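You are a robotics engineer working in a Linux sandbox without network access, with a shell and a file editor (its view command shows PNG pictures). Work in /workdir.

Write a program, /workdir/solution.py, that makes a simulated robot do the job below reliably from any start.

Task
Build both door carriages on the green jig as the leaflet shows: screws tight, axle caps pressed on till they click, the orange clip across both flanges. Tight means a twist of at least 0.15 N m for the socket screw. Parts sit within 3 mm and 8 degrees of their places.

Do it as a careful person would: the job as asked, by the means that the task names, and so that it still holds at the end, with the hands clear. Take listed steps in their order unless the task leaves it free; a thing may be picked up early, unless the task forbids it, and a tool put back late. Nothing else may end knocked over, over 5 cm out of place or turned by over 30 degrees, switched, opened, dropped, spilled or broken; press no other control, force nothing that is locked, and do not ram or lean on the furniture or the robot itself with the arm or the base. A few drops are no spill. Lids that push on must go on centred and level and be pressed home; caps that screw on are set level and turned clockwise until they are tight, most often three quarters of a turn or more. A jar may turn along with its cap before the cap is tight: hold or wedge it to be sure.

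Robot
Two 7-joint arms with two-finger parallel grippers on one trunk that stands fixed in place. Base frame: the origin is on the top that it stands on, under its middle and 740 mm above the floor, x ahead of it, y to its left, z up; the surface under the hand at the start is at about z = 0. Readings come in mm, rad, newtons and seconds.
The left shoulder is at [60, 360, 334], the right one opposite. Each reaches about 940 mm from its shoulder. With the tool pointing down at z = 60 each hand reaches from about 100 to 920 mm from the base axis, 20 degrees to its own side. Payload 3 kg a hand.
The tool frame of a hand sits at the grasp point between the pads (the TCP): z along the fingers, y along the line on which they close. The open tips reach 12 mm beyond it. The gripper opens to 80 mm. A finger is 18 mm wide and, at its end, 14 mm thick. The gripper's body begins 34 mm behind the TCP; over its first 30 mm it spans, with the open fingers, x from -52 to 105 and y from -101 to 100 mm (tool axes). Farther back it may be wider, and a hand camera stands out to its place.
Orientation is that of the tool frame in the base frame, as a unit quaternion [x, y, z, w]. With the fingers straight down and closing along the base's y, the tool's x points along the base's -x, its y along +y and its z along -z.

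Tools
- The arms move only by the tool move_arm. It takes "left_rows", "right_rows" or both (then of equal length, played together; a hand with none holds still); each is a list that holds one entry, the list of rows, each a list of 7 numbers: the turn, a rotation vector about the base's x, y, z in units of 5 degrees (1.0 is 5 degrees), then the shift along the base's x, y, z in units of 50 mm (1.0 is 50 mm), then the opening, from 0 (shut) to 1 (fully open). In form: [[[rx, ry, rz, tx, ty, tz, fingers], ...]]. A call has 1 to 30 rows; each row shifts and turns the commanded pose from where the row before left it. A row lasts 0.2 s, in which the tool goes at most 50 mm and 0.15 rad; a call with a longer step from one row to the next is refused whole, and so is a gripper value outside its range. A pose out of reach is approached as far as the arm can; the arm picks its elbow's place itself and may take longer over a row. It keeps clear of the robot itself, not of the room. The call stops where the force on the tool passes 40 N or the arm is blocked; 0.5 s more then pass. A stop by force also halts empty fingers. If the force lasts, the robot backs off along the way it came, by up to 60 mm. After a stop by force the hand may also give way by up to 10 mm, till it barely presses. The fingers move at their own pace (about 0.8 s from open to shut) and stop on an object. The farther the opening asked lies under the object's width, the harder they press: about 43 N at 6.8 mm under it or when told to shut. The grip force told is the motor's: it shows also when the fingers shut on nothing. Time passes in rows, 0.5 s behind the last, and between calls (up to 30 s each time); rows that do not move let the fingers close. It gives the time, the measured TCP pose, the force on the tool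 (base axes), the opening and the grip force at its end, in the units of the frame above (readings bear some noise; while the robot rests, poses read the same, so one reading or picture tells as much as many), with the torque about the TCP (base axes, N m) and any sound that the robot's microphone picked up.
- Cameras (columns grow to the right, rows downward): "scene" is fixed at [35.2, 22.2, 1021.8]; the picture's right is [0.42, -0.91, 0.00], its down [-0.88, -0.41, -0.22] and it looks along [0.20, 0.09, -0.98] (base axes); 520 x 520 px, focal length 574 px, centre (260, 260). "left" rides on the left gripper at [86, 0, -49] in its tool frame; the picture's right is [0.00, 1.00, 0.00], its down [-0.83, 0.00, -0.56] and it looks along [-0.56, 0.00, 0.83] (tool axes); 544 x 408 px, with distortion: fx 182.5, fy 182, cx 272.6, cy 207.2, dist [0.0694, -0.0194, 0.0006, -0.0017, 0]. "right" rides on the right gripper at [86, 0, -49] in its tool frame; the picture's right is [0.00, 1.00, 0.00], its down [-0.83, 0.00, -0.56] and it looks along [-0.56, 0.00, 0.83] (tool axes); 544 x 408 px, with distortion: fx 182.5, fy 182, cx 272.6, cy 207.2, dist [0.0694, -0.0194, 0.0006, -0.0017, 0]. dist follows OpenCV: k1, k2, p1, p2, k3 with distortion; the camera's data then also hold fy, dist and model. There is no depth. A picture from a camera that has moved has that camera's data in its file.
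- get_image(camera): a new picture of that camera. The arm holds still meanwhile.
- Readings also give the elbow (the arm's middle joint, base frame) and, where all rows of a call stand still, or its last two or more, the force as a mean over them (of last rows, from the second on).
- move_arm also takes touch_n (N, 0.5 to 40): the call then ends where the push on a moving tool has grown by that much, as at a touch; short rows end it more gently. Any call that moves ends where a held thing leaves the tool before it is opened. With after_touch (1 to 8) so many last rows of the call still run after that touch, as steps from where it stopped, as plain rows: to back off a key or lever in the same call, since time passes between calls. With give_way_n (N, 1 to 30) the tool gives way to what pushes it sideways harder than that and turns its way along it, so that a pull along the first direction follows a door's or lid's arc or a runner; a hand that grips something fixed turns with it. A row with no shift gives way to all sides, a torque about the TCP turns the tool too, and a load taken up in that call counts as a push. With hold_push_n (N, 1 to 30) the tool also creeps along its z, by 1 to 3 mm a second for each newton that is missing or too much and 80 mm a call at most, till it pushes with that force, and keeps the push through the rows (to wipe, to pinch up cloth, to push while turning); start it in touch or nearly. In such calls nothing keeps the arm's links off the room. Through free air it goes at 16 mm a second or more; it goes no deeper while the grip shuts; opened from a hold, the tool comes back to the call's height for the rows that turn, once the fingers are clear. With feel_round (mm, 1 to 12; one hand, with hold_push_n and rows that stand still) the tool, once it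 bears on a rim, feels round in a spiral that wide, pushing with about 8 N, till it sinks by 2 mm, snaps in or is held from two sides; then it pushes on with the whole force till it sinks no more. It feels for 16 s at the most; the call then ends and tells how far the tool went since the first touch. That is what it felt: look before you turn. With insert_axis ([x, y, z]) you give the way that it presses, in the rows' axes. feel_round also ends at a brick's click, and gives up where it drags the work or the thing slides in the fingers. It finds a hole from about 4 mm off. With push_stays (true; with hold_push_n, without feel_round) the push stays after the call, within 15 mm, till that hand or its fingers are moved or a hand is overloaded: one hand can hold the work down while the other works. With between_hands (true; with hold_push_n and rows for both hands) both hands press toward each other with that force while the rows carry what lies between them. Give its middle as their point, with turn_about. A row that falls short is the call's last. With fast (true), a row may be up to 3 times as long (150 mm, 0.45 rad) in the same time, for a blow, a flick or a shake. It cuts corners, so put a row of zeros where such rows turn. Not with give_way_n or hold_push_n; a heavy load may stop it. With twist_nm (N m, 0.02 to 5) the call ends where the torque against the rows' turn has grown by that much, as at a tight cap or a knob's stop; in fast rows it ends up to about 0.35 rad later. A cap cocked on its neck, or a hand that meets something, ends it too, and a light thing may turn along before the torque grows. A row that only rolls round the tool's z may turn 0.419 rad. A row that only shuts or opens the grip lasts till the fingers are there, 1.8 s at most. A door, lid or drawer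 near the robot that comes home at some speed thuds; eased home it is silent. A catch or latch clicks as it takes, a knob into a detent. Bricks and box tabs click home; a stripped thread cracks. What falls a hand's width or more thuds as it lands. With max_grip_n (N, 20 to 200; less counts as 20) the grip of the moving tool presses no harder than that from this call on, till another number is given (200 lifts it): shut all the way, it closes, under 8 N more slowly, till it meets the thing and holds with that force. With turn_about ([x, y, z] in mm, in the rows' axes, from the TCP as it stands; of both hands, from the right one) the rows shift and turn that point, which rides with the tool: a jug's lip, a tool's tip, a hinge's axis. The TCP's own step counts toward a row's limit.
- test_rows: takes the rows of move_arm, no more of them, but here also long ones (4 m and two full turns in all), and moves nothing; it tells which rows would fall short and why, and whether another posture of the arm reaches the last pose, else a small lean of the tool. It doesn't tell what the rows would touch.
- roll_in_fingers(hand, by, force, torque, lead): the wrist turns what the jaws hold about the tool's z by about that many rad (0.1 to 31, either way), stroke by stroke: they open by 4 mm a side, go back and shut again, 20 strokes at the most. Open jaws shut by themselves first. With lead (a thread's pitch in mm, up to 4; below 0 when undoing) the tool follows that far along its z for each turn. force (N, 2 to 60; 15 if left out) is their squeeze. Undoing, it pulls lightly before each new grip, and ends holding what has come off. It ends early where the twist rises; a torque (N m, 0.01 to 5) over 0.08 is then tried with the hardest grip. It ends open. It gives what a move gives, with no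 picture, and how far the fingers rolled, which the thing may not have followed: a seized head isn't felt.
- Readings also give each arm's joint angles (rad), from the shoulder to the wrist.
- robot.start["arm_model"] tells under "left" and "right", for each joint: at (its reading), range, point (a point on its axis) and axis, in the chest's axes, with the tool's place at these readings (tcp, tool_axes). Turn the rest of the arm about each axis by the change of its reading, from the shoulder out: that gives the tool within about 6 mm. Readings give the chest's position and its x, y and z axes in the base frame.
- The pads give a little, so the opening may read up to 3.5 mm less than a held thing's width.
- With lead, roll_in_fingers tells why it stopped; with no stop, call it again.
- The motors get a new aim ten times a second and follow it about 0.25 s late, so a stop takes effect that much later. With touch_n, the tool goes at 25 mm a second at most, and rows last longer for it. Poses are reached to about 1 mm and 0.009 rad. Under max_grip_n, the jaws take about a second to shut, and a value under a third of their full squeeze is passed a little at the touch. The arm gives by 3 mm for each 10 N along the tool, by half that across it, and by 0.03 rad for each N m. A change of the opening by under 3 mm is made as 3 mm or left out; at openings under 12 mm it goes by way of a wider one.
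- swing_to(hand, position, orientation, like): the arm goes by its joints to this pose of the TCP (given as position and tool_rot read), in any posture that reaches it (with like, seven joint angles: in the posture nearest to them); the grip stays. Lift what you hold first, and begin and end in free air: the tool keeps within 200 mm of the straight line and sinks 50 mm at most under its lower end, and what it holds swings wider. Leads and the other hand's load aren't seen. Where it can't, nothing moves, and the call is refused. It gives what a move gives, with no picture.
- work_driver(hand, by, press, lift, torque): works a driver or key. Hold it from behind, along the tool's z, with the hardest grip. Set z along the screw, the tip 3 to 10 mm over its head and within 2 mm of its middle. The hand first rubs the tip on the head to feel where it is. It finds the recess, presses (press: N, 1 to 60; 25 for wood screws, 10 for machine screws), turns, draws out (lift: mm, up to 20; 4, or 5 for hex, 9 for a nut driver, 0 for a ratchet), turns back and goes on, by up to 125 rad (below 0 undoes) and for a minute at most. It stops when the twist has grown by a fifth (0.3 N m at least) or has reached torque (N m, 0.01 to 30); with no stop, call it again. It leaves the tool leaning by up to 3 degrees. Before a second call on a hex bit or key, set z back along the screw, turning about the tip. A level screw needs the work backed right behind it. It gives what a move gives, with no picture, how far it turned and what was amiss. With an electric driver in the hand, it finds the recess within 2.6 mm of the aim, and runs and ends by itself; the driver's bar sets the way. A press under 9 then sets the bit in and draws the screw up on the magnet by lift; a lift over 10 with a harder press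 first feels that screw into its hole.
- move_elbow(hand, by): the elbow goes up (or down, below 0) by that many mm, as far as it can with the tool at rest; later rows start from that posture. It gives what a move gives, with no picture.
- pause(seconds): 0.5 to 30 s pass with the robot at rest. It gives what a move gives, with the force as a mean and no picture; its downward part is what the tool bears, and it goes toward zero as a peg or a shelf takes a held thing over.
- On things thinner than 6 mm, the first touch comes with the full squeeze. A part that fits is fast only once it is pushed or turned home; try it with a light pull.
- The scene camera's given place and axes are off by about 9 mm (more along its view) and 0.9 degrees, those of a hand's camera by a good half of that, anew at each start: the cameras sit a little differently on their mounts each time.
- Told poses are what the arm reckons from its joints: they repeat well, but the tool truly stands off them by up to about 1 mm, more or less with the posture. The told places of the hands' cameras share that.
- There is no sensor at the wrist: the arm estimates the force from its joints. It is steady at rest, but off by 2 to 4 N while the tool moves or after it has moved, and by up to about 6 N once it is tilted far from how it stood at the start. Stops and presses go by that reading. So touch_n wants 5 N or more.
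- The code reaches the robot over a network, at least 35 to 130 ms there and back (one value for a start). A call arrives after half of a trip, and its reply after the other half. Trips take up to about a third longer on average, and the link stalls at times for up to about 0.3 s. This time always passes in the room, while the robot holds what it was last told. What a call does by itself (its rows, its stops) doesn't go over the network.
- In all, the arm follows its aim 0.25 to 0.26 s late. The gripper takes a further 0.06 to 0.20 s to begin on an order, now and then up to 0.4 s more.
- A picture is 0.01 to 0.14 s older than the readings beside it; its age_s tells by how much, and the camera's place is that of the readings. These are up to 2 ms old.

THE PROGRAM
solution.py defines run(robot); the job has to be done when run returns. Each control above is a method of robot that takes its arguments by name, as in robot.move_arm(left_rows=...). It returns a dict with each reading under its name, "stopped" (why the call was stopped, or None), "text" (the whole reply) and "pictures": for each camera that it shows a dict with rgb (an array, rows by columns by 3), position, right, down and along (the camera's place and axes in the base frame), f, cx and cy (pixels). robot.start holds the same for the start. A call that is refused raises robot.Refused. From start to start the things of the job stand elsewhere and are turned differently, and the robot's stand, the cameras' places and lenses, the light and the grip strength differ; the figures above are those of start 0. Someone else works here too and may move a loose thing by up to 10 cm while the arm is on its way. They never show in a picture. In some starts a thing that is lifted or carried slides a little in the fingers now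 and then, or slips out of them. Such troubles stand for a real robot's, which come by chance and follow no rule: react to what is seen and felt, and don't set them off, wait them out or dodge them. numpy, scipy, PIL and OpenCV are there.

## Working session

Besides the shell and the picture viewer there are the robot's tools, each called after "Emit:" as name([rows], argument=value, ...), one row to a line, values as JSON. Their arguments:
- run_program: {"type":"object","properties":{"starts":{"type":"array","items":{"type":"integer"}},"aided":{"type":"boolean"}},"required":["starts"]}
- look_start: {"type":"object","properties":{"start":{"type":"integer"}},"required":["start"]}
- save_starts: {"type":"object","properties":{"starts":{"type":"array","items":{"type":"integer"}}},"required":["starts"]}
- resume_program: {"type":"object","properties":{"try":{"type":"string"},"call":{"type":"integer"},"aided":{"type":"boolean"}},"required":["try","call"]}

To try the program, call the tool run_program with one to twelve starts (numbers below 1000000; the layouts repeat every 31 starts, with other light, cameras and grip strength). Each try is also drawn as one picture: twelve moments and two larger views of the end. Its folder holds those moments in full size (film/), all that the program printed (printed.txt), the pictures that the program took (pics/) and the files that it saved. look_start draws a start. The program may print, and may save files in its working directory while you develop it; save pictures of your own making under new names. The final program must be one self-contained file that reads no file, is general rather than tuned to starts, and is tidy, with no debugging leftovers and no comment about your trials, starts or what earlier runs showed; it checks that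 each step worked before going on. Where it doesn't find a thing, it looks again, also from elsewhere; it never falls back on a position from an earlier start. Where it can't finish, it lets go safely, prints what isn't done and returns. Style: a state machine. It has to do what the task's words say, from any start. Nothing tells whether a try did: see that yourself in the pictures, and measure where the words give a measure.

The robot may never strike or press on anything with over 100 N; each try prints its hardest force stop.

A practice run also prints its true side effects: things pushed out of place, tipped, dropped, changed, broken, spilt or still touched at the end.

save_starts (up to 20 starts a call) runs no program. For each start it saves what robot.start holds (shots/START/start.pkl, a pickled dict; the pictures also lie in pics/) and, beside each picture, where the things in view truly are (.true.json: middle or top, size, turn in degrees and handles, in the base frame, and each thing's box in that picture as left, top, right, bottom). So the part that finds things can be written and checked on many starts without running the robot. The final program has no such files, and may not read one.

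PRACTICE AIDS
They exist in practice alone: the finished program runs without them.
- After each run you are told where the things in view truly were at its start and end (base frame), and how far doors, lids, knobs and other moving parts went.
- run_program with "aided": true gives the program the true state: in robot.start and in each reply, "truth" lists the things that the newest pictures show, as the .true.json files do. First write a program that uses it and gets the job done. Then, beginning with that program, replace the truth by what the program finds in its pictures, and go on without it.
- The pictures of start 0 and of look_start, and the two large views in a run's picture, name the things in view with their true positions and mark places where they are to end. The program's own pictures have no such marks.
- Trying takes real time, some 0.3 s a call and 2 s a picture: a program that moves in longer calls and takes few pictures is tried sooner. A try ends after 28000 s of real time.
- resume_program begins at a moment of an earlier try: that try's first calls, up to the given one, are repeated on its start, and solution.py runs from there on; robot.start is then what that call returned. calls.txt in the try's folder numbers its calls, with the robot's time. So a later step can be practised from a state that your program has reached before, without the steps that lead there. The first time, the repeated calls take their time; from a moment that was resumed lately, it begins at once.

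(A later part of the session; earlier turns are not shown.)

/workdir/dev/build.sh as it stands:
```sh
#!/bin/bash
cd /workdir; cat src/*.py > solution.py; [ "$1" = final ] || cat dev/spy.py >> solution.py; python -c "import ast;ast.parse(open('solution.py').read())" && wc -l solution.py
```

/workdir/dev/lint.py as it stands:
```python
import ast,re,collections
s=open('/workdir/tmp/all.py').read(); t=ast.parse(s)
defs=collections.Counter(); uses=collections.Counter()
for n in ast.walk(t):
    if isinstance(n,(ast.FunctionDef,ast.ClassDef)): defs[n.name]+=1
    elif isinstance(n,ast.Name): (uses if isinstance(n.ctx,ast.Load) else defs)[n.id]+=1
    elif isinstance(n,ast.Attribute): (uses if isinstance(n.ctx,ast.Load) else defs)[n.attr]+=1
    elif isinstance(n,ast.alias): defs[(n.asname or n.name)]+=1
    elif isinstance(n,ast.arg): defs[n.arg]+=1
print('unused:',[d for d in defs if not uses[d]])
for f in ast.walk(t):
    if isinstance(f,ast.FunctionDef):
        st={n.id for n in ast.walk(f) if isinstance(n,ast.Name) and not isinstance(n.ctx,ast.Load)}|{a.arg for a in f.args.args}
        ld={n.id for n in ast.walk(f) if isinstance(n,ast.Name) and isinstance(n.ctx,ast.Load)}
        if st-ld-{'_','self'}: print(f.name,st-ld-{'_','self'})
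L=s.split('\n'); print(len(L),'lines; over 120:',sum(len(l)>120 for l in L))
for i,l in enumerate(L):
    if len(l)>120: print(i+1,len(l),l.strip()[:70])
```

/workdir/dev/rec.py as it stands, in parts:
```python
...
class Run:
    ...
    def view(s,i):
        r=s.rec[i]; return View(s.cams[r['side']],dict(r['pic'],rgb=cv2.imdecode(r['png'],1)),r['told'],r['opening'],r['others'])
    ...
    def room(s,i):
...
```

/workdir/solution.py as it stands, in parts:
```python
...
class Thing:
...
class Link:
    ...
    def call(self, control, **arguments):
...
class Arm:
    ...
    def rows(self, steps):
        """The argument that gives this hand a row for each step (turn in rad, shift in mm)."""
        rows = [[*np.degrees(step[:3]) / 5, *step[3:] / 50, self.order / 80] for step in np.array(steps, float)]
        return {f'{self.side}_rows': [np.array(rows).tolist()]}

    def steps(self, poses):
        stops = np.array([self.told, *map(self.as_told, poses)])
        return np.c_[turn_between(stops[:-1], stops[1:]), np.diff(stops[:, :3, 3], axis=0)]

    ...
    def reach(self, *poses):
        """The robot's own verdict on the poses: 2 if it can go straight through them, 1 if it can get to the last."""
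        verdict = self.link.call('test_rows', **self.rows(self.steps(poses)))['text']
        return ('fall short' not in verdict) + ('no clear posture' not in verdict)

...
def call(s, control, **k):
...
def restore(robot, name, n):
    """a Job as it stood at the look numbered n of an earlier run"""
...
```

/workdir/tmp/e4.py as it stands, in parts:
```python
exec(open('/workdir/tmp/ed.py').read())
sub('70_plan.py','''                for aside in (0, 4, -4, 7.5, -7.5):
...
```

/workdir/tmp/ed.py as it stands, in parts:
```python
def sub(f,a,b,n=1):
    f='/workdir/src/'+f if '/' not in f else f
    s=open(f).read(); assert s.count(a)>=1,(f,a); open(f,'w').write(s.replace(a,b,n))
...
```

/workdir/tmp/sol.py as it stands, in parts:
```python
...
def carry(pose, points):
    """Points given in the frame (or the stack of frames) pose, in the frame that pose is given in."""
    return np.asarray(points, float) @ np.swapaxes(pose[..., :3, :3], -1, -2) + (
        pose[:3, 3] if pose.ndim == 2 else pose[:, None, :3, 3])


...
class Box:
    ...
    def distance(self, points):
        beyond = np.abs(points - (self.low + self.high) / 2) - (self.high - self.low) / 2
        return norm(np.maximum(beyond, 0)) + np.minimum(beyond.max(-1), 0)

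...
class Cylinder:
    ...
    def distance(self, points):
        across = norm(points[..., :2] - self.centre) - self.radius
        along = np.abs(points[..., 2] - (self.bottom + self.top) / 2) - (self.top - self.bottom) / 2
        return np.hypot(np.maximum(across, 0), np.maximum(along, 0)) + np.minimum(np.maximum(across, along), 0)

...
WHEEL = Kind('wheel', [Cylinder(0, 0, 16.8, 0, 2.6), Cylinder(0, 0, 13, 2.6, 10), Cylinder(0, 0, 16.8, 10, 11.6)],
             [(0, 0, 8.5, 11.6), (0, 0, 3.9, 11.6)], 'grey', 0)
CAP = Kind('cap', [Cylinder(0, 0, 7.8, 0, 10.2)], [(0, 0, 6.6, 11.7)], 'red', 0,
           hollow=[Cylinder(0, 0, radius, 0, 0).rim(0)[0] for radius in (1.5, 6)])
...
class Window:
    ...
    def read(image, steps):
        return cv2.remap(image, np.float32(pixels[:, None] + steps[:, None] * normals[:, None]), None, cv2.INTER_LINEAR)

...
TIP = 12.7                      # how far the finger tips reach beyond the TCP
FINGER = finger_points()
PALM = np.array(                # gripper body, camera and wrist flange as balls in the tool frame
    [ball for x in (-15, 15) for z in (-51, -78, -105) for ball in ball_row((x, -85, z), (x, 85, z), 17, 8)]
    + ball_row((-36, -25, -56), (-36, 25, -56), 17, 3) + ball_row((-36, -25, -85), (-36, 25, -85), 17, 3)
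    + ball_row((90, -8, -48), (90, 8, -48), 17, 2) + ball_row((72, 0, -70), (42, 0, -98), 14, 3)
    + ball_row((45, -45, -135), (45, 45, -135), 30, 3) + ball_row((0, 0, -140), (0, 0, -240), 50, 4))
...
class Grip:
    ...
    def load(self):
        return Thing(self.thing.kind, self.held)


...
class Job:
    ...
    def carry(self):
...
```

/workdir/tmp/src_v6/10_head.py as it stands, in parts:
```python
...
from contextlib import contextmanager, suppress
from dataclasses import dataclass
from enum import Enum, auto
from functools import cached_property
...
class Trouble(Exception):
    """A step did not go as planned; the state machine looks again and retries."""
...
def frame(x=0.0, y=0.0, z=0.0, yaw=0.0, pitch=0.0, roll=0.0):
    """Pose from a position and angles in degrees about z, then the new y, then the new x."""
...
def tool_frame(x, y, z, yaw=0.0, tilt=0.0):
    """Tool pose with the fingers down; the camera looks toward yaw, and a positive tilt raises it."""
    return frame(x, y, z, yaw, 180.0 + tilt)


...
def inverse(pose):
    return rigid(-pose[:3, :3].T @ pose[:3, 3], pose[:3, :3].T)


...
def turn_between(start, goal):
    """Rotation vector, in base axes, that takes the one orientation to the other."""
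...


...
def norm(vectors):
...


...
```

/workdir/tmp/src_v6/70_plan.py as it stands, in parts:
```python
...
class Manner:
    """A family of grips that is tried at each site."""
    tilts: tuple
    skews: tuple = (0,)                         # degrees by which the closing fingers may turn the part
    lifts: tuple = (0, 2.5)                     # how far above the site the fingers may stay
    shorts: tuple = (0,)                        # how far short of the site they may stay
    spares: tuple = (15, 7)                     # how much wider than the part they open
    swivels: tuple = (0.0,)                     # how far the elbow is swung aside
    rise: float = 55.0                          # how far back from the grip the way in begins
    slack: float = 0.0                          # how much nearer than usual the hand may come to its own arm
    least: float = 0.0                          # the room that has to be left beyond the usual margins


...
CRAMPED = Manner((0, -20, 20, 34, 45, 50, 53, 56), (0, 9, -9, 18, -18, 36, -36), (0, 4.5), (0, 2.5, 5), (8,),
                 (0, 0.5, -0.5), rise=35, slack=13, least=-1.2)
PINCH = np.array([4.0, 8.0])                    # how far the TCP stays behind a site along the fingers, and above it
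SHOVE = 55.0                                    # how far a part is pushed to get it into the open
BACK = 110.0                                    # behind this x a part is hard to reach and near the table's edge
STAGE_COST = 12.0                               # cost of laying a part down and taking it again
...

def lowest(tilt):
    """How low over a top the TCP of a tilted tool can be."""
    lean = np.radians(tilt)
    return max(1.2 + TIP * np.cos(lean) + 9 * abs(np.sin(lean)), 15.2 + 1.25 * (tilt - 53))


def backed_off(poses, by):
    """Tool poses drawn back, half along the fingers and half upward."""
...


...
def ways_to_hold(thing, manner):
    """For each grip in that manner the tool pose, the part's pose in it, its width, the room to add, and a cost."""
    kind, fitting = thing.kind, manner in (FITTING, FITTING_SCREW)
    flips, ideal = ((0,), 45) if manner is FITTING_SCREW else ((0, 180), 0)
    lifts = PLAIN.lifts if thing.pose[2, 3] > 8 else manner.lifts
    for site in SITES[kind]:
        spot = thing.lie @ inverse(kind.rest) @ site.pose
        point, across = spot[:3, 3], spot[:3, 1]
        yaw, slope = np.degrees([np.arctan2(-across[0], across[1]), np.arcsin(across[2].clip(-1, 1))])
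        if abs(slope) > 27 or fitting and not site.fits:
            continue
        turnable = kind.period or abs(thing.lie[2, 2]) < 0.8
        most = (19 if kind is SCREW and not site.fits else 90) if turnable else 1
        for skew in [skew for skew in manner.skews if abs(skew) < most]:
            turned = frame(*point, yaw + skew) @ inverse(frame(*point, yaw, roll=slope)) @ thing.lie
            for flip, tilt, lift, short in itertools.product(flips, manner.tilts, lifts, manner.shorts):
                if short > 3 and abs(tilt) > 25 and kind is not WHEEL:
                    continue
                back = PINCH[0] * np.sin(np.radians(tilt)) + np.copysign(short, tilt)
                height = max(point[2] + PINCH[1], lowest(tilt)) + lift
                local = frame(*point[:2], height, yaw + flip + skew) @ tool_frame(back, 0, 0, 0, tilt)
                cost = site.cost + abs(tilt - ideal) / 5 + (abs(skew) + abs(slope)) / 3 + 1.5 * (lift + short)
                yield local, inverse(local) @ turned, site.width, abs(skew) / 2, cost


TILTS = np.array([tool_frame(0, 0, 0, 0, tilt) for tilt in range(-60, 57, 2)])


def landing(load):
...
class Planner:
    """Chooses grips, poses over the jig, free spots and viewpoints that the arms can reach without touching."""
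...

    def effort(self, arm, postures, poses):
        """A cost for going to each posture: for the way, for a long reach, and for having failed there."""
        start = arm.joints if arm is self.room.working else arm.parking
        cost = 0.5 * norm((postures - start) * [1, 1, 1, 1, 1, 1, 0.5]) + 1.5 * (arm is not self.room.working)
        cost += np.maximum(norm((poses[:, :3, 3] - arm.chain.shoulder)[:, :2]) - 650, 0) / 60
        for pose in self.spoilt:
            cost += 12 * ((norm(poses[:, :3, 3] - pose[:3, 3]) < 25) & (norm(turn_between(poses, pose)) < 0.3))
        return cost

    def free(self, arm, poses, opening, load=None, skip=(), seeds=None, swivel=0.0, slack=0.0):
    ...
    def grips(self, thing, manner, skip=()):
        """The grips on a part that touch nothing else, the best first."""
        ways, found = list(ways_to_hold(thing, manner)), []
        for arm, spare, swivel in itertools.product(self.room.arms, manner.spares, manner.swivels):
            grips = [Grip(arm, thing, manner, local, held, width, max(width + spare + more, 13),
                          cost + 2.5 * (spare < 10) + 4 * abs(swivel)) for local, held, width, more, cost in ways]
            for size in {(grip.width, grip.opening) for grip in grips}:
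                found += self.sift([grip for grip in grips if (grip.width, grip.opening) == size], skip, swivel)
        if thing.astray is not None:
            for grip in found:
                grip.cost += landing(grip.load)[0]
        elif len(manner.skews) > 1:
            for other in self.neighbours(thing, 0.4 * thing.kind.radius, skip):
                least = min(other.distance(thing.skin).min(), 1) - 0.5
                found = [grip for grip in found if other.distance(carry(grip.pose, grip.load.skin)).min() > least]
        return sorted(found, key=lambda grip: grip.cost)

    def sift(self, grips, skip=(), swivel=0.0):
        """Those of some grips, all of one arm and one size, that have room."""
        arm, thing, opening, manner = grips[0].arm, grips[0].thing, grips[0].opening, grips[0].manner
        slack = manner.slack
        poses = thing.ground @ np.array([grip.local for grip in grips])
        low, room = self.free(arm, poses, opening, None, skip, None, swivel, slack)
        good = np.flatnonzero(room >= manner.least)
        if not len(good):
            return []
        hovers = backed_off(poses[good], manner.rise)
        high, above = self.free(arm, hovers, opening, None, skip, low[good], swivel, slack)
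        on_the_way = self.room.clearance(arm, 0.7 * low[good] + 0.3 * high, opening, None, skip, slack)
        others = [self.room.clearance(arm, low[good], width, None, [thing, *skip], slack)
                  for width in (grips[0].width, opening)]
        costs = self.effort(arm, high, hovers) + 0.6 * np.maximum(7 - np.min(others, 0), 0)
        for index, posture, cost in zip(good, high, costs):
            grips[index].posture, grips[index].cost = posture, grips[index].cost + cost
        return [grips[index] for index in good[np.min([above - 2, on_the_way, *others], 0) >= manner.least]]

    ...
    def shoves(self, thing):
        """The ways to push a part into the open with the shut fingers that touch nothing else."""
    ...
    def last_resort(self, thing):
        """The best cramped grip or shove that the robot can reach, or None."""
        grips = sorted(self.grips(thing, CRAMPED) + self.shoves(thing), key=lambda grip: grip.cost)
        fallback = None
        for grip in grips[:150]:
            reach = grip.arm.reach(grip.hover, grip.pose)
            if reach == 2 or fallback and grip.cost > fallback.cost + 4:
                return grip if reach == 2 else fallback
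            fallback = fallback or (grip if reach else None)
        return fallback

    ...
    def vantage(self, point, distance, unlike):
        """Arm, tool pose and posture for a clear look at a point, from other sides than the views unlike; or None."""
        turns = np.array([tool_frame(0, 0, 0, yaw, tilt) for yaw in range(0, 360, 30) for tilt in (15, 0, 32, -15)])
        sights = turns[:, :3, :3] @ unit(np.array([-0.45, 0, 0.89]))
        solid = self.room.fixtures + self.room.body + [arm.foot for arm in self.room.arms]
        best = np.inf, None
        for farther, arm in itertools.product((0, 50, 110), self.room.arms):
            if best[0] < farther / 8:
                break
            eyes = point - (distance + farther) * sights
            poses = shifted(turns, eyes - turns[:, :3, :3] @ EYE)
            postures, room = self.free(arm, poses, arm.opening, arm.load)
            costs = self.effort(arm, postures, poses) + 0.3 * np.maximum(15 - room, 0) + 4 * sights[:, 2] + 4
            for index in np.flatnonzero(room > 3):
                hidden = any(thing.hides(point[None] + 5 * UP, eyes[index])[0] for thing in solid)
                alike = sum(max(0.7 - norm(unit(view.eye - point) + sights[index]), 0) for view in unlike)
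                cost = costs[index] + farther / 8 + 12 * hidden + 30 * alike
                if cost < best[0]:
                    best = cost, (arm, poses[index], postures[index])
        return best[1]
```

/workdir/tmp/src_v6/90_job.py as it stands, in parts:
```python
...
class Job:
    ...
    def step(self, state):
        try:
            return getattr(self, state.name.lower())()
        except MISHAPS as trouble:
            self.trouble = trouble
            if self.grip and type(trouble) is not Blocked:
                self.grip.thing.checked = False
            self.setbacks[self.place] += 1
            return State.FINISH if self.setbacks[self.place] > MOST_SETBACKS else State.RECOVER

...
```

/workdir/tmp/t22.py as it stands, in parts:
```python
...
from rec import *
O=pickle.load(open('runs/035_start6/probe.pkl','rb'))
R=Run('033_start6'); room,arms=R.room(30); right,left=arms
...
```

```bash
cd /workdir; cat > tmp/e1.py <<'EOF'
exec(open('/workdir/tmp/ed.py').read())
f='/workdir/src/70_plan.py'
sub(f,"""    swivels: tuple = (0.0,)                     # how far the elbow is swung aside
""","""    swivels: tuple = (0.0,)                     # how far the elbow is swung aside
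    asides: tuple = (0,)                        # how far one closing finger may sweep the part toward the other
""")
sub(f,"""                 (0, 0.5, -0.5), rise=35, slack=13, least=-1.2)
""","""                 (0, 0.5, -0.5), rise=35, slack=13, least=-1.2)
SWEEPING = replace(CRAMPED, tilts=(0, 34, 45, 53, 56), skews=(0, 18, -18), lifts=(0,), shorts=(0,),
                   asides=(9, -9, 18, -18, 27, -27))
""")
sub('/workdir/src/10_head.py',"from dataclasses import dataclass\n","from dataclasses import dataclass, replace\n")
sub(f,"""def lowest(tilt):
    \"\"\"How low over a top the TCP of a tilted tool can be.\"\"\"
    lean = np.radians(tilt)
    return max(1.2 + TIP * np.cos(lean) + 9 * abs(np.sin(lean)), 15.2 + 1.25 * (tilt - 53))
""","""def droop(tilt):
    \"\"\"How far the finger tips of a tilted tool reach below its TCP.\"\"\"
    return TIP * np.cos(np.radians(tilt)) + 9 * abs(np.sin(np.radians(tilt)))


def lowest(tilt):
    \"\"\"How low over a top the TCP of a tilted tool can be.\"\"\"
    return max(1.2 + droop(tilt), 15.2 + 1.25 * (tilt - 53))
""")
sub(f,"""                if short > 3 and abs(tilt) > 25 and kind is not WHEEL:
                    continue
                back = PINCH[0] * np.sin(np.radians(tilt)) + np.copysign(short, tilt)
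                height = max(point[2] + PINCH[1], lowest(tilt)) + lift
                local = frame(*point[:2], height, yaw + flip + skew) @ tool_frame(back, 0, 0, 0, tilt)
                cost = site.cost + abs(tilt - ideal) / 5 + (abs(skew) + abs(slope)) / 3 + 1.5 * (lift + short)
                yield local, inverse(local) @ turned, site.width, abs(skew) / 2, cost
""","""                back = PINCH[0] * np.sin(np.radians(tilt)) + np.copysign(short, tilt)
                height = max(point[2] + PINCH[1], lowest(tilt)) + lift
                if short > 3 and abs(tilt) > 25 and kind is not WHEEL or height - droop(tilt) > point[2] + 1.5:
                    continue
                local = frame(*point[:2], height, yaw + flip + skew) @ tool_frame(back, 0, 0, 0, tilt)
                cost = site.cost + abs(tilt - ideal) / 5 + (abs(skew) + abs(slope)) / 3 + 1.5 * (lift + short)
                for aside in manner.asides:
                    yield (local @ frame(y=aside), inverse(local) @ turned, site.width, abs(skew) / 2 + 2 * abs(aside),
                           cost + abs(aside) / 2.5)
""")
sub(f,"""    def effort(self, arm, postures, poses):
""","""    def failures(self, poses):
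        \"\"\"How many tries from near each tool pose have come to nothing.\"\"\"
        return sum((norm(poses[:, :3, 3] - pose[:3, 3]) < 25) & (norm(turn_between(poses, pose)) < 0.3)
                   for pose in self.spoilt)

    def effort(self, arm, postures, poses):
""")
sub(f,"""        for pose in self.spoilt:
            cost += 12 * ((norm(poses[:, :3, 3] - pose[:3, 3]) < 25) & (norm(turn_between(poses, pose)) < 0.3))
        return cost
""","""        return cost + 12 * self.failures(poses)
""")
sub(f,"""            for size in {(grip.width, grip.opening) for grip in grips}:
""","""            for size in {(grip.width, grip.opening) for grip in grips if grip.opening <= 80}:
""")
sub(f,"""        good = np.flatnonzero(room >= manner.least)
""","""        good = np.flatnonzero((room >= manner.least) & (self.failures(backed_off(poses, manner.rise)) < 2))
""")
sub(f,"""                  for width in (grips[0].width, opening)]
""","""                  for width in np.linspace(grips[0].width, opening, 2 + int(opening - grips[0].width) // 30)]
""")
sub(f,"""        \"\"\"The best cramped grip or shove that the robot can reach, or None.\"\"\"
        grips = sorted(self.grips(thing, CRAMPED) + self.shoves(thing), key=lambda grip: grip.cost)
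        fallback = None
        for grip in grips[:150]:
""","""        \"\"\"The best cramped grip or shove that the robot can reach, or None.\"\"\"
        grips, fallback = self.grips(thing, CRAMPED) + self.grips(thing, SWEEPING) + self.shoves(thing), None
        for grip in sorted(grips, key=lambda grip: grip.cost)[:150]:
""")
sub(f,"""        turns = np.array([tool_frame(0, 0, 0, yaw, tilt) for yaw in range(0, 360, 30) for tilt in (15, 0, 32, -15)])
""","""        turns = np.array([tool_frame(0, 0, 0, yaw, tilt) for yaw in range(0, 360, 30) for tilt in (15, 0, 32, -15, 50)])
""")
sub(f,"itertools.product((0, 50, 110), self.room.arms)","itertools.product((0, 50, 110, 180), self.room.arms)")
f='/workdir/src/90_job.py'
sub(f,"""                thing.checked = False
            raise Trouble(f'no way to take a""","""                thing.checked = False
            self.planner.spoilt.clear()
            raise Trouble(f'no way to take a""")
EOF
cat tmp/ed.py; python tmp/e1.py
cat > tmp/d2.py <<'EOF'
import sys; sys.path.insert(0,'/workdir/dev')
from rec import *
R=Run('049_start106'); room,arms=R.room(26); v=R.view(26)
P=Planner(room)
for p in ([150,-406,5],[130,-437,5],[133,-436,5]):
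  for d in (136,240):
    r=P.vantage(np.array(p,float),d,[]); print(p,d,r and (r[0].side,r[1][:3,3],np.degrees(np.arcsin(r[1][2,0]))))
cap=[t for t in room.loose if t.kind is CAP][-1]
sh=arms[0].chain.shoulder; print(sh)
for ang in (-46,-27,10,50):
  for r in (106,100,94,88,83):
    cap.pose=frame(sh[0]+r*np.cos(np.radians(ang)),sh[1]+r*np.sin(np.radians(ang)))
    t=time.time(); a=P.grips(cap,CRAMPED); t1=time.time(); b=P.grips(cap,SWEEPING); t2=time.time()
    def d(g): return f"{g.arm.side} cost {g.cost:.1f} op {g.opening} tilt {np.degrees(np.arcsin(g.pose[2,0])):.0f} at {g.local[:3,3]}"
    print(ang,r,len(a),a and d(a[0]),'|',len(b),b and d(b[0]),f'{t1-t:.1f} {t2-t1:.1f}')
EOF
python tmp/d2.py
```

```text
def sub(f,a,b,n=1):
    f='/workdir/src/'+f if '/' not in f else f
    s=open(f).read(); assert s.count(a)>=1,(f,a); open(f,'w').write(s.replace(a,b,n))
def cut(f,a,b,new):
    """replace from a up to (not including) b; b None = end"""
    f='/workdir/src/'+f if '/' not in f else f
    s=open(f).read(); i=s.index(a); j=len(s) if b is None else s.index(b,i+1); open(f,'w').write(s[:i]+new+s[j:])
[150, -406, 5] 136 ('right', array([ 185.6, -467.7,   32.6]), np.float64(49.999999999999986))
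[150, -406, 5] 240 ('right', array([ 247.2, -462.1,  128.3]), np.float64(49.999999999999986))
[130, -437, 5] 136 ('right', array([ 191.7, -472.6,   32.6]), np.float64(49.999999999999986))
[130, -437, 5] 240 ('right', array([ 227.2, -493.1,  128.3]), np.float64(49.999999999999986))
[133, -436, 5] 136 ('right', array([ 194.7, -471.6,   32.6]), np.float64(49.999999999999986))
[133, -436, 5] 240 ('right', array([ 230.2, -492.1,  128.3]), np.float64(49.999999999999986))
[  60.1 -360.1  333.8]
-46 106 0 [] | 30 right cost 25.2 op 60.0 tilt 56 at [18.2  1.5 18.9] 0.7 0.7
-46 100 0 [] | 0 [] 0.7 0.6
-46 94 0 [] | 0 [] 0.7 0.6
-46 88 0 [] | 0 [] 0.7 0.6
-46 83 0 [] | 0 [] 0.7 0.6
-27 106 0 [] | 21 right cost 25.1 op 60.0 tilt 56 at [  3.3 -18.   18.9] 0.7 0.7
-27 100 0 [] | 0 [] 0.7 0.7
-27 94 0 [] | 0 [] 0.7 0.7
-27 88 0 [] | 0 [] 0.7 0.6
-27 83 0 [] | 0 [] 0.7 0.7
10 106 0 [] | 0 [] 0.9 0.8
10 100 0 [] | 0 [] 0.9 0.7
10 94 0 [] | 0 [] 0.9 0.7
10 88 0 [] | 0 [] 0.9 0.7
10 83 0 [] | 0 [] 0.8 0.7
50 106 0 [] | 12 right cost 25.7 op 60.0 tilt 56 at [18.2 -1.5 18.9] 1.0 0.9
50 100 0 [] | 0 [] 0.9 0.8
50 94 0 [] | 0 [] 0.9 0.8
50 88 0 [] | 0 [] 0.9 0.8
50 83 0 [] | 0 [] 1.0 0.7
```

```bash
cd /workdir; cat > tmp/x6.py <<'EOF'

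# ---- experiment: what the robot allows near its base
def _run(robot):
    j = restore(robot, '049_start106', 106); arm = j.arms[0]; sh = arm.chain.shoulder; rng = np.random.default_rng(0); out = []
    j.room.loose = []; j.room.fixtures = []
    cap = Thing(CAP, frame()); j.room.loose = [cap]
    for r in (104, 98, 92, 86):
        for ang in (-46, 0, 40):
            cap.pose = frame(sh[0] + r * np.cos(np.radians(ang)), sh[1] + r * np.sin(np.radians(ang)))
            G = [g for m in (CRAMPED, SWEEPING) for g in j.planner.grips(cap, replace(m, slack=24)) if g.arm is arm]
            for k in rng.permutation(len(G))[:22]:
                g = G[k]; t = j.link.call('test_rows', **arm.rows(arm.steps([g.hover, g.pose])))['text']
                out.append(dict(r=r, ang=ang, pose=g.pose, hover=g.hover, opening=g.opening, posture=g.posture, text=t, cost=g.cost))
    pickle.dump(out, open('probe.pkl', 'wb')); print(len(out), arm.opening)
EOF
dev/build.sh; cat tmp/x6.py >> solution.py
```

```text
2586 solution.py
```

Emit:
resume_program(try="049_start106", call=107, aided=true)

```text
start 106: the program ran to its end; ended at 215 s after 153 calls; force stops 1, the hardest at 40 N; side effects: none; picture: runs/050_start106/film.png
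truly, at the start (base frame, mm): roller bracket middle [157.0, 93.0, 13.0], turned 168.0 degrees; anti-jump block middle [453.0, -268.0, 11.0], turned 84.0 degrees; door wheel middle [190.0, 277.0, 6.0], turned -109.0 degrees; door wheel middle [335.0, 308.0, 6.0], turned -171.0 degrees; roller bracket middle [459.0, 8.0, 13.0], turned 16.0 degrees; anti-jump block middle [446.0, -175.0, 11.0], turned 172.0 degrees; door wheel middle [242.0, 351.0, 6.0], turned -169.0 degrees; door wheel middle [323.0, 374.0, 6.0], turned -158.0 degrees; pair clip middle [201.0, -121.0, 9.0], turned 115.0 degrees; socket screw middle [194.0, -250.0, 5.0], turned -57.0 degrees; axle cap middle [308.0, -490.0, 6.0], turned -19.0 degrees; socket screw middle [225.0, -294.0, 6.0], turned 34.0 degrees; axle cap middle [400.0, -66.0, 6.0], turned 96.0 degrees; axle cap middle [344.0, -433.0, 6.0], turned 150.0 degrees; hex key middle [347.0, -357.0, 54.0], turned -95.0 degrees; leaflet middle [645.0, 34.0, 133.0], turned -91.0 degrees
truly, at the end (base frame, mm): roller bracket middle [157.0, 93.0, 13.0], turned 168.0 degrees; anti-jump block middle [453.0, -268.0, 11.0], turned 84.0 degrees; door wheel middle [190.0, 277.0, 6.0], turned -109.0 degrees; door wheel middle [335.0, 308.0, 6.0], turned -171.0 degrees; roller bracket middle [459.0, 8.0, 13.0], turned 16.0 degrees; anti-jump block middle [446.0, -175.0, 11.0], turned 172.0 degrees; door wheel middle [242.0, 351.0, 6.0], turned -169.0 degrees; door wheel middle [323.0, 374.0, 6.0], turned -158.0 degrees; pair clip middle [201.0, -121.0, 9.0], turned 115.0 degrees; socket screw middle [194.0, -250.0, 5.0], turned -57.0 degrees; axle cap middle [150.0, -406.0, 6.0], turned -47.0 degrees; socket screw middle [453.0, 118.0, 5.0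], turned 85.0 degrees; axle cap middle [400.0, -66.0, 6.0], turned 96.0 degrees; hex key middle [347.0, -357.0, 54.0], turned -95.0 degrees; screw holder middle [351.0, -308.0, 16.0], turned -95.0 degrees
153 23.9
clock 190 real 86 cpu 15 calls 259 stage 0 search 0 inspect 0 shove 0 approach 0
```

```bash
cd /workdir; cat > tmp/d3.py <<'EOF'
import sys; sys.path.insert(0,'/workdir/dev')
from rec import *
R=Run('049_start106'); room,arms=R.room(26); a=arms[0]
out=pickle.load(open('/workdir/runs/050_start106/probe.pkl','rb'))
rows=[]
for o in out:
    fin=FINGER+[0,24/2,0]; fin=np.vstack([fin,fin*[1,-1,1]])
    d=a.foot.distance(carry(o['pose'],fin)).min()+22
    pd=a.foot.distance(carry(o['pose'],PALM[:,:3]))+22-PALM[:,3]
    k=pd.argmin()
    fin=FINGER+[0,o['opening']/2,0]; fin=np.vstack([fin,fin*[1,-1,1]]); d2=a.foot.distance(carry(o['pose'],fin)).min()+22
    ok=('fall short' not in o['text'])+('no clear posture' not in o['text'])
    rows.append((round(pd.min(),1),round(d,1),round(d2,1),PALM[k,:3].round().tolist(),o['r'],o['ang'],ok,o['text'][30:130] if ok<2 else ''))
for r in sorted(rows)[::2]: print(r)
EOF
python tmp/d3.py | sed 's/np.float64//g' | cut -c1-170
```

```text
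((-0.2), (11.7), (12.4), [90.0, 8.0, -48.0], 98, -46, 0, "ow 2 (row 2: the arm would meet the robot's body; short by 20.0 mm and 0.0 rad; no clear posture rea")
((-0.0), (12.4), (12.4), [90.0, 8.0, -48.0], 98, -46, 0, "ow 2 (row 2: the arm would meet the robot's body; short by 20.0 mm and 0.0 rad; no clear posture rea")
((0.2), (8.3), (8.3), [90.0, 8.0, -48.0], 104, 40, 0, "ow 1, 2 (row 1: the arm would meet the robot's body; short by 108.0 mm and 1.187 rad; no clear postu")
((0.2), (11.7), (12.8), [90.0, -8.0, -48.0], 98, -46, 0, "ow 2 (row 2: the arm would meet the robot's body; short by 20.0 mm and 0.0 rad; no clear posture rea")
((0.3), (8.8), (8.4), [90.0, 8.0, -48.0], 98, 0, 0, "ow 1, 2 (row 1: the arm would meet the robot's body; short by 9.0 mm and 0.087 rad; no clear posture")
((0.3), (11.8), (12.6), [90.0, -8.0, -48.0], 98, 0, 0, "ow 2 (row 2: the arm would meet the robot's body; short by 35.0 mm and 0.0 rad; no clear posture rea")
((0.4), (7.2), (-1.9), [90.0, -8.0, -48.0], 92, 40, 0, "ow 1, 2 (row 1: the arm would meet the robot's body; short by 107.0 mm and 0.489 rad; no clear postu")
((0.4), (7.2), (-1.9), [90.0, -8.0, -48.0], 92, 40, 0, "ow 1, 2 (row 1: the arm would meet the robot's body; short by 107.0 mm and 0.489 rad; no clear postu")
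((0.6), (10.9), (10.9), [90.0, 8.0, -48.0], 98, 0, 0, "ow 1, 2 (row 1: the arm would meet the robot's body; short by 6.0 mm and 0.052 rad; no clear posture")
((0.6), (18.2), (18.2), [90.0, 8.0, -48.0], 104, -46, 0, "ow 2 (row 2: the arm would meet the robot's body; short by 16.0 mm and 0.0 rad; no clear posture rea")
((0.7), (11.4), (11.4), [90.0, -8.0, -48.0], 98, -46, 0, "ow 2 (row 2: the arm would meet the robot's body; short by 17.0 mm and 0.0 rad; no clear posture rea")
((0.8), (6.3), (3.0), [90.0, -8.0, -48.0], 92, -46, 0, "ow 2 (row 2: the arm would meet the robot's body; short by 32.0 mm and 0.0 rad; no clear posture rea")
((0.8), (6.3), (3.0), [90.0, -8.0, -48.0], 92, -46, 0, "ow 2 (row 2: the arm would meet the robot's body; short by 32.0 mm and 0.0 rad; no clear posture rea")
((0.9), (9.2), (3.9), [90.0, -8.0, -48.0], 98, 40, 0, "ow 1, 2 (row 1: the arm would meet the robot's body; short by 95.0 mm and 0.454 rad; no clear postur")
((1.2), (6.4), (2.6), [90.0, -8.0, -48.0], 92, 0, 0, "ow 1, 2 (row 1: the arm would meet the robot's body; short by 19.0 mm and 0.052 rad; no clear postur")
((1.2), (6.4), (2.6), [90.0, -8.0, -48.0], 92, 0, 0, "ow 1, 2 (row 1: the arm would meet the robot's body; short by 19.0 mm and 0.052 rad; no clear postur")
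((1.2), (6.4), (2.6), [90.0, 8.0, -48.0], 92, 0, 0, "ow 1, 2 (row 1: the arm would meet the robot's body; short by 9.0 mm and 0.105 rad; no clear posture")
((1.2), (12.8), (12.8), [90.0, -8.0, -48.0], 98, 40, 0, "ow 1, 2 (row 1: the arm would meet the robot's body; short by 76.0 mm and 0.524 rad; no clear postur")
((1.2), (14.3), (13.6), [90.0, 8.0, -48.0], 104, -46, 0, "ow 2 (row 2: the arm would meet the robot's body; short by 17.0 mm and 0.0 rad; no clear posture rea")
((1.3), (5.4), (2.4), [90.0, -8.0, -48.0], 98, -46, 0, "ow 2 (row 2: the arm would meet the robot's body; short by 32.0 mm and 0.0 rad; no clear posture rea")
((1.3), (11.4), (11.5), [90.0, 8.0, -48.0], 98, 40, 0, "ow 1, 2 (row 1: the arm would meet the robot's body; short by 66.0 mm and 0.611 rad; no clear postur")
((1.3), (16.6), (16.6), [90.0, -8.0, -48.0], 104, 0, 0, "ow 2 (row 2: the arm would meet the robot's body; short by 28.0 mm and 0.0 rad; no clear posture rea")
((1.3), (16.6), (16.6), [90.0, 8.0, -48.0], 104, 0, 0, "ow 2 (row 2: the arm would meet the robot's body; short by 31.0 mm and 0.0 rad; no clear posture rea")
((1.4), (5.2), (2.0), [90.0, -8.0, -48.0], 98, 0, 0, "ow 1, 2 (row 1: the arm would meet the robot's body; short by 13.0 mm and 0.0 rad; no clear posture ")
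((1.4), (17.1), (17.1), [90.0, -8.0, -48.0], 104, -46, 0, "ow 2 (row 2: the arm would meet the robot's body; short by 13.0 mm and 0.0 rad; no clear posture rea")
((1.5), (6.5), (2.2), [90.0, 8.0, -48.0], 92, -46, 0, "ow 2 (row 2: the arm would meet the robot's body; short by 34.0 mm and 0.0 rad; no clear posture rea")
((1.6), (13.3), (11.8), [90.0, 8.0, -48.0], 104, 40, 0, "ow 1, 2 (row 1: the arm would meet the robot's body; short by 86.0 mm and 0.873 rad; no clear postur")
((1.8), (11.8), (12.6), [90.0, 8.0, -48.0], 98, 0, 0, "ow 2 (row 2: the arm would meet the robot's body; short by 34.0 mm and 0.0 rad; no clear posture rea")
((1.8), (18.6), (18.6), [90.0, -8.0, -48.0], 104, 40, 0, "ow 1, 2 (row 1: the arm would meet the robot's body; short by 69.0 mm and 0.471 rad; no clear postur")
((1.9), (12.2), (8.7), [90.0, -8.0, -48.0], 98, -46, 0, "ow 2 (row 2: the arm would meet the robot's body; short by 19.0 mm and 0.0 rad; no clear posture rea")
((1.9), (13.9), (13.9), [90.0, 8.0, -48.0], 98, 40, 0, "ow 1, 2 (row 1: the arm would meet the robot's body; short by 88.0 mm and 0.716 rad; no clear postur")
((2.2), (3.0), (3.0), [90.0, 8.0, -48.0], 104, -46, 0, "ow 1, 2 (row 1: the arm would meet the robot's body; short by 11.0 mm and 0.087 rad; no clear postur")
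((2.3), (3.6), (-1.3), [90.0, -8.0, -48.0], 98, 40, 0, "ow 1, 2 (row 1: the arm would meet the robot's body; short by 83.0 mm and 0.279 rad; no clear postur")
((2.3), (9.1), (1.9), [90.0, 8.0, -48.0], 98, 0, 0, "ow 1, 2 (row 1: the arm would meet the robot's body; short by 12.0 mm and 0.157 rad; no clear postur")
((2.3), (12.3), (8.3), [90.0, 8.0, -48.0], 98, 0, 0, "ow 2 (row 2: the arm would meet the robot's body; short by 35.0 mm and 0.0 rad; no clear posture rea")
((2.5), (6.1), (6.1), [90.0, 8.0, -48.0], 104, 40, 0, "ow 1, 2 (row 1: the arm would meet the robot's body; short by 107.0 mm and 1.187 rad; no clear postu")
((2.6), (15.1), (15.1), [90.0, -8.0, -48.0], 98, 0, 0, "ow 2 (row 2: the arm would meet the robot's body; short by 29.0 mm and 0.0 rad; no clear posture rea")
((2.7), (17.6), (18.2), [90.0, 8.0, -48.0], 104, -46, 0, "ow 2 (row 2: the arm would meet the robot's body; short by 9.0 mm and 0.0 rad; no clear posture reac")
((2.9), (6.8), (0.4), [90.0, 8.0, -48.0], 92, 40, 0, "ow 1, 2 (row 1: the arm would meet the robot's body; short by 72.0 mm and 0.803 rad; no clear postur")
((3.1), (10.2), (8.9), [90.0, -8.0, -48.0], 98, -46, 0, "ow 2 (row 2: the arm would meet the robot's body; short by 22.0 mm and 0.0 rad; no clear posture rea")
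((3.3), (10.1), (8.4), [90.0, -8.0, -48.0], 98, 0, 0, "ow 2 (row 2: the arm would meet the robot's body; short by 37.0 mm and 0.0 rad; no clear posture rea")
((3.5), (11.9), (11.5), [90.0, 8.0, -48.0], 98, 40, 0, "ow 1, 2 (row 1: the arm would meet the robot's body; short by 53.0 mm and 0.524 rad; no clear postur")
((3.7), (9.0), (0.1), [90.0, 8.0, -48.0], 98, 40, 0, "ow 1, 2 (row 1: the arm would meet the robot's body; short by 92.0 mm and 1.1 rad; no clear posture ")
((4.2), (12.7), (6.0), [90.0, 8.0, -48.0], 98, 40, 0, "ow 1, 2 (row 1: the arm would meet the robot's body; short by 67.0 mm and 0.75 rad; no clear posture")
((4.7), (7.3), (-1.8), [90.0, -8.0, -48.0], 92, 40, 0, "ow 1, 2 (row 1: the arm would meet the robot's body; short by 106.0 mm and 0.489 rad; no clear postu")
((4.7), (7.3), (-1.8), [90.0, -8.0, -48.0], 92, 40, 0, "ow 1, 2 (row 1: the arm would meet the robot's body; short by 106.0 mm and 0.489 rad; no clear postu")
((5.0), (10.3), (10.3), [90.0, 8.0, -48.0], 104, 0, 0, "ow 1, 2 (row 1: the arm would meet the robot's body; short by 12.0 mm and 0.14 rad; no clear posture")
((5.1), (9.1), (-1.4), [90.0, -8.0, -48.0], 98, 40, 0, "ow 1, 2 (row 1: the arm would meet the robot's body; short by 91.0 mm and 0.297 rad; no clear postur")
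((5.3), (12.1), (10.3), [90.0, -8.0, -48.0], 98, 40, 0, "ow 1, 2 (row 1: the arm would meet the robot's body; short by 111.0 mm and 0.646 rad; no clear postu")
((5.4), (17.4), (17.4), [90.0, 8.0, -48.0], 104, 40, 0, "ow 1, 2 (row 1: the arm would meet the robot's body; short by 85.0 mm and 0.698 rad; no clear postur")
((5.8), (17.7), (18.3), [90.0, 8.0, -48.0], 104, -46, 2, '')
((5.9), (17.4), (19.8), [90.0, -8.0, -48.0], 104, 40, 0, "ow 1, 2 (row 1: the arm would meet the robot's body; short by 118.0 mm and 0.855 rad; no clear postu")
((6.1), (17.9), (16.1), [90.0, -8.0, -48.0], 104, 40, 0, "ow 1, 2 (row 1: the arm would meet the robot's body; short by 110.0 mm and 0.646 rad; no clear postu")
((6.3), (14.7), (14.2), [90.0, 8.0, -48.0], 104, 0, 0, "ow 2 (row 2: the arm would meet the robot's body; short by 31.0 mm and 0.0 rad; no clear posture rea")
((6.3), (15.0), (14.7), [90.0, -8.0, -48.0], 104, -46, 2, '')
((6.7), (9.1), (1.7), [90.0, 8.0, -48.0], 98, -46, 0, "ow 2 (row 2: the arm would meet the robot's body; short by 32.0 mm and 0.0 rad; no clear posture rea")
((7.1), (12.4), (8.4), [90.0, -8.0, -48.0], 98, 0, 0, "ow 2 (row 2: the arm would meet the robot's body; short by 34.0 mm and 0.0 rad; no clear posture rea")
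((7.1), (12.4), (8.4), [90.0, 8.0, -48.0], 98, 0, 0, "ow 2 (row 2: the arm would meet the robot's body; short by 35.0 mm and 0.0 rad; no clear posture rea")
((7.6), (17.8), (18.5), [90.0, -8.0, -48.0], 104, 0, 0, "ow 2 (row 2: the arm would meet the robot's body; short by 22.0 mm and 0.0 rad; no clear posture rea")
((7.6), (17.8), (18.5), [90.0, 8.0, -48.0], 104, 0, 0, "ow 2 (row 2: the arm would meet the robot's body; short by 22.0 mm and 0.0 rad; no clear posture rea")
((7.8), (10.2), (6.1), [90.0, 8.0, -48.0], 104, 40, 0, "ow 1, 2 (row 1: the arm would meet the robot's body; short by 98.0 mm and 1.117 rad; no clear postur")
((8.0), (17.8), (18.3), [90.0, 8.0, -48.0], 104, -46, 2, '')
((8.2), (13.8), (1.9), [90.0, -8.0, -48.0], 98, 0, 0, "ow 2 (row 2: the arm would meet the robot's body; short by 36.0 mm and 0.0 rad; no clear posture rea")
((8.2), (15.0), (7.8), [90.0, 8.0, -48.0], 104, 0, 0, "ow 2 (row 2: the arm would meet the robot's body; short by 34.0 mm and 0.0 rad; no clear posture rea")
((8.8), (12.8), (6.2), [90.0, 8.0, -48.0], 98, 40, 0, "ow 1, 2 (row 1: the arm would meet the robot's body; short by 66.0 mm and 0.733 rad; no clear postur")
((9.1), (16.2), (14.7), [90.0, -8.0, -48.0], 104, -46, 2, '')
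((10.3), (22.9), (2.1), [15.0, 85.0, -51.0], 104, 40, 0, "ow 1, 2 (row 1: the arm would meet the robot's body; short by 90.0 mm and 1.187 rad; no clear postur")
((10.5), (13.3), (4.0), [90.0, -8.0, -48.0], 98, 40, 0, "ow 1, 2 (row 1: the arm would meet the robot's body; short by 104.0 mm and 0.471 rad; no clear postu")
((12.1), (15.2), (-1.4), [90.0, -8.0, -48.0], 98, 40, 0, "ow 1, 2 (row 1: the arm would meet the robot's body; short by 99.0 mm and 0.314 rad; no clear postur")
((12.1), (19.2), (9.7), [90.0, -8.0, -48.0], 104, 40, 0, "ow 1, 2 (row 1: the arm would meet the robot's body; short by 102.0 mm and 0.454 rad; no clear postu")
((12.3), (15.2), (8.3), [90.0, -8.0, -48.0], 104, -46, 2, '')
((12.5), (15.2), (7.9), [90.0, -8.0, -48.0], 104, 0, 0, "ow 2 (row 2: the arm would meet the robot's body; short by 28.0 mm and 0.0 rad; no clear posture rea")
((12.6), (14.0), (1.7), [90.0, 8.0, -48.0], 98, -46, 2, '')
((12.6), (18.3), (14.7), [90.0, -8.0, -48.0], 104, -46, 2, '')
((12.9), (18.4), (14.2), [90.0, -8.0, -48.0], 104, 0, 0, "ow 2 (row 2: the arm would meet the robot's body; short by 20.0 mm and 0.0 rad; no clear posture rea")
((14.6), (15.2), (4.6), [90.0, -8.0, -48.0], 104, 40, 0, "ow 1, 2 (row 1: the arm would meet the robot's body; short by 87.0 mm and 0.279 rad; no clear postur")
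((18.1), (19.9), (7.9), [90.0, -8.0, -48.0], 104, 0, 2, '')
```

```bash
cd /workdir; dev/build.sh; cat src/*.py > tmp/all.py; python dev/lint.py
```

```text
2586 solution.py
unused: ['run', '__init__', 'survey', 'choose', 'inspect', 'approach', 'pick', 'press', 'check', 'tighten', 'review', 'finish', '_']
edges {'eye'}
2494 lines; over 120: 0
```

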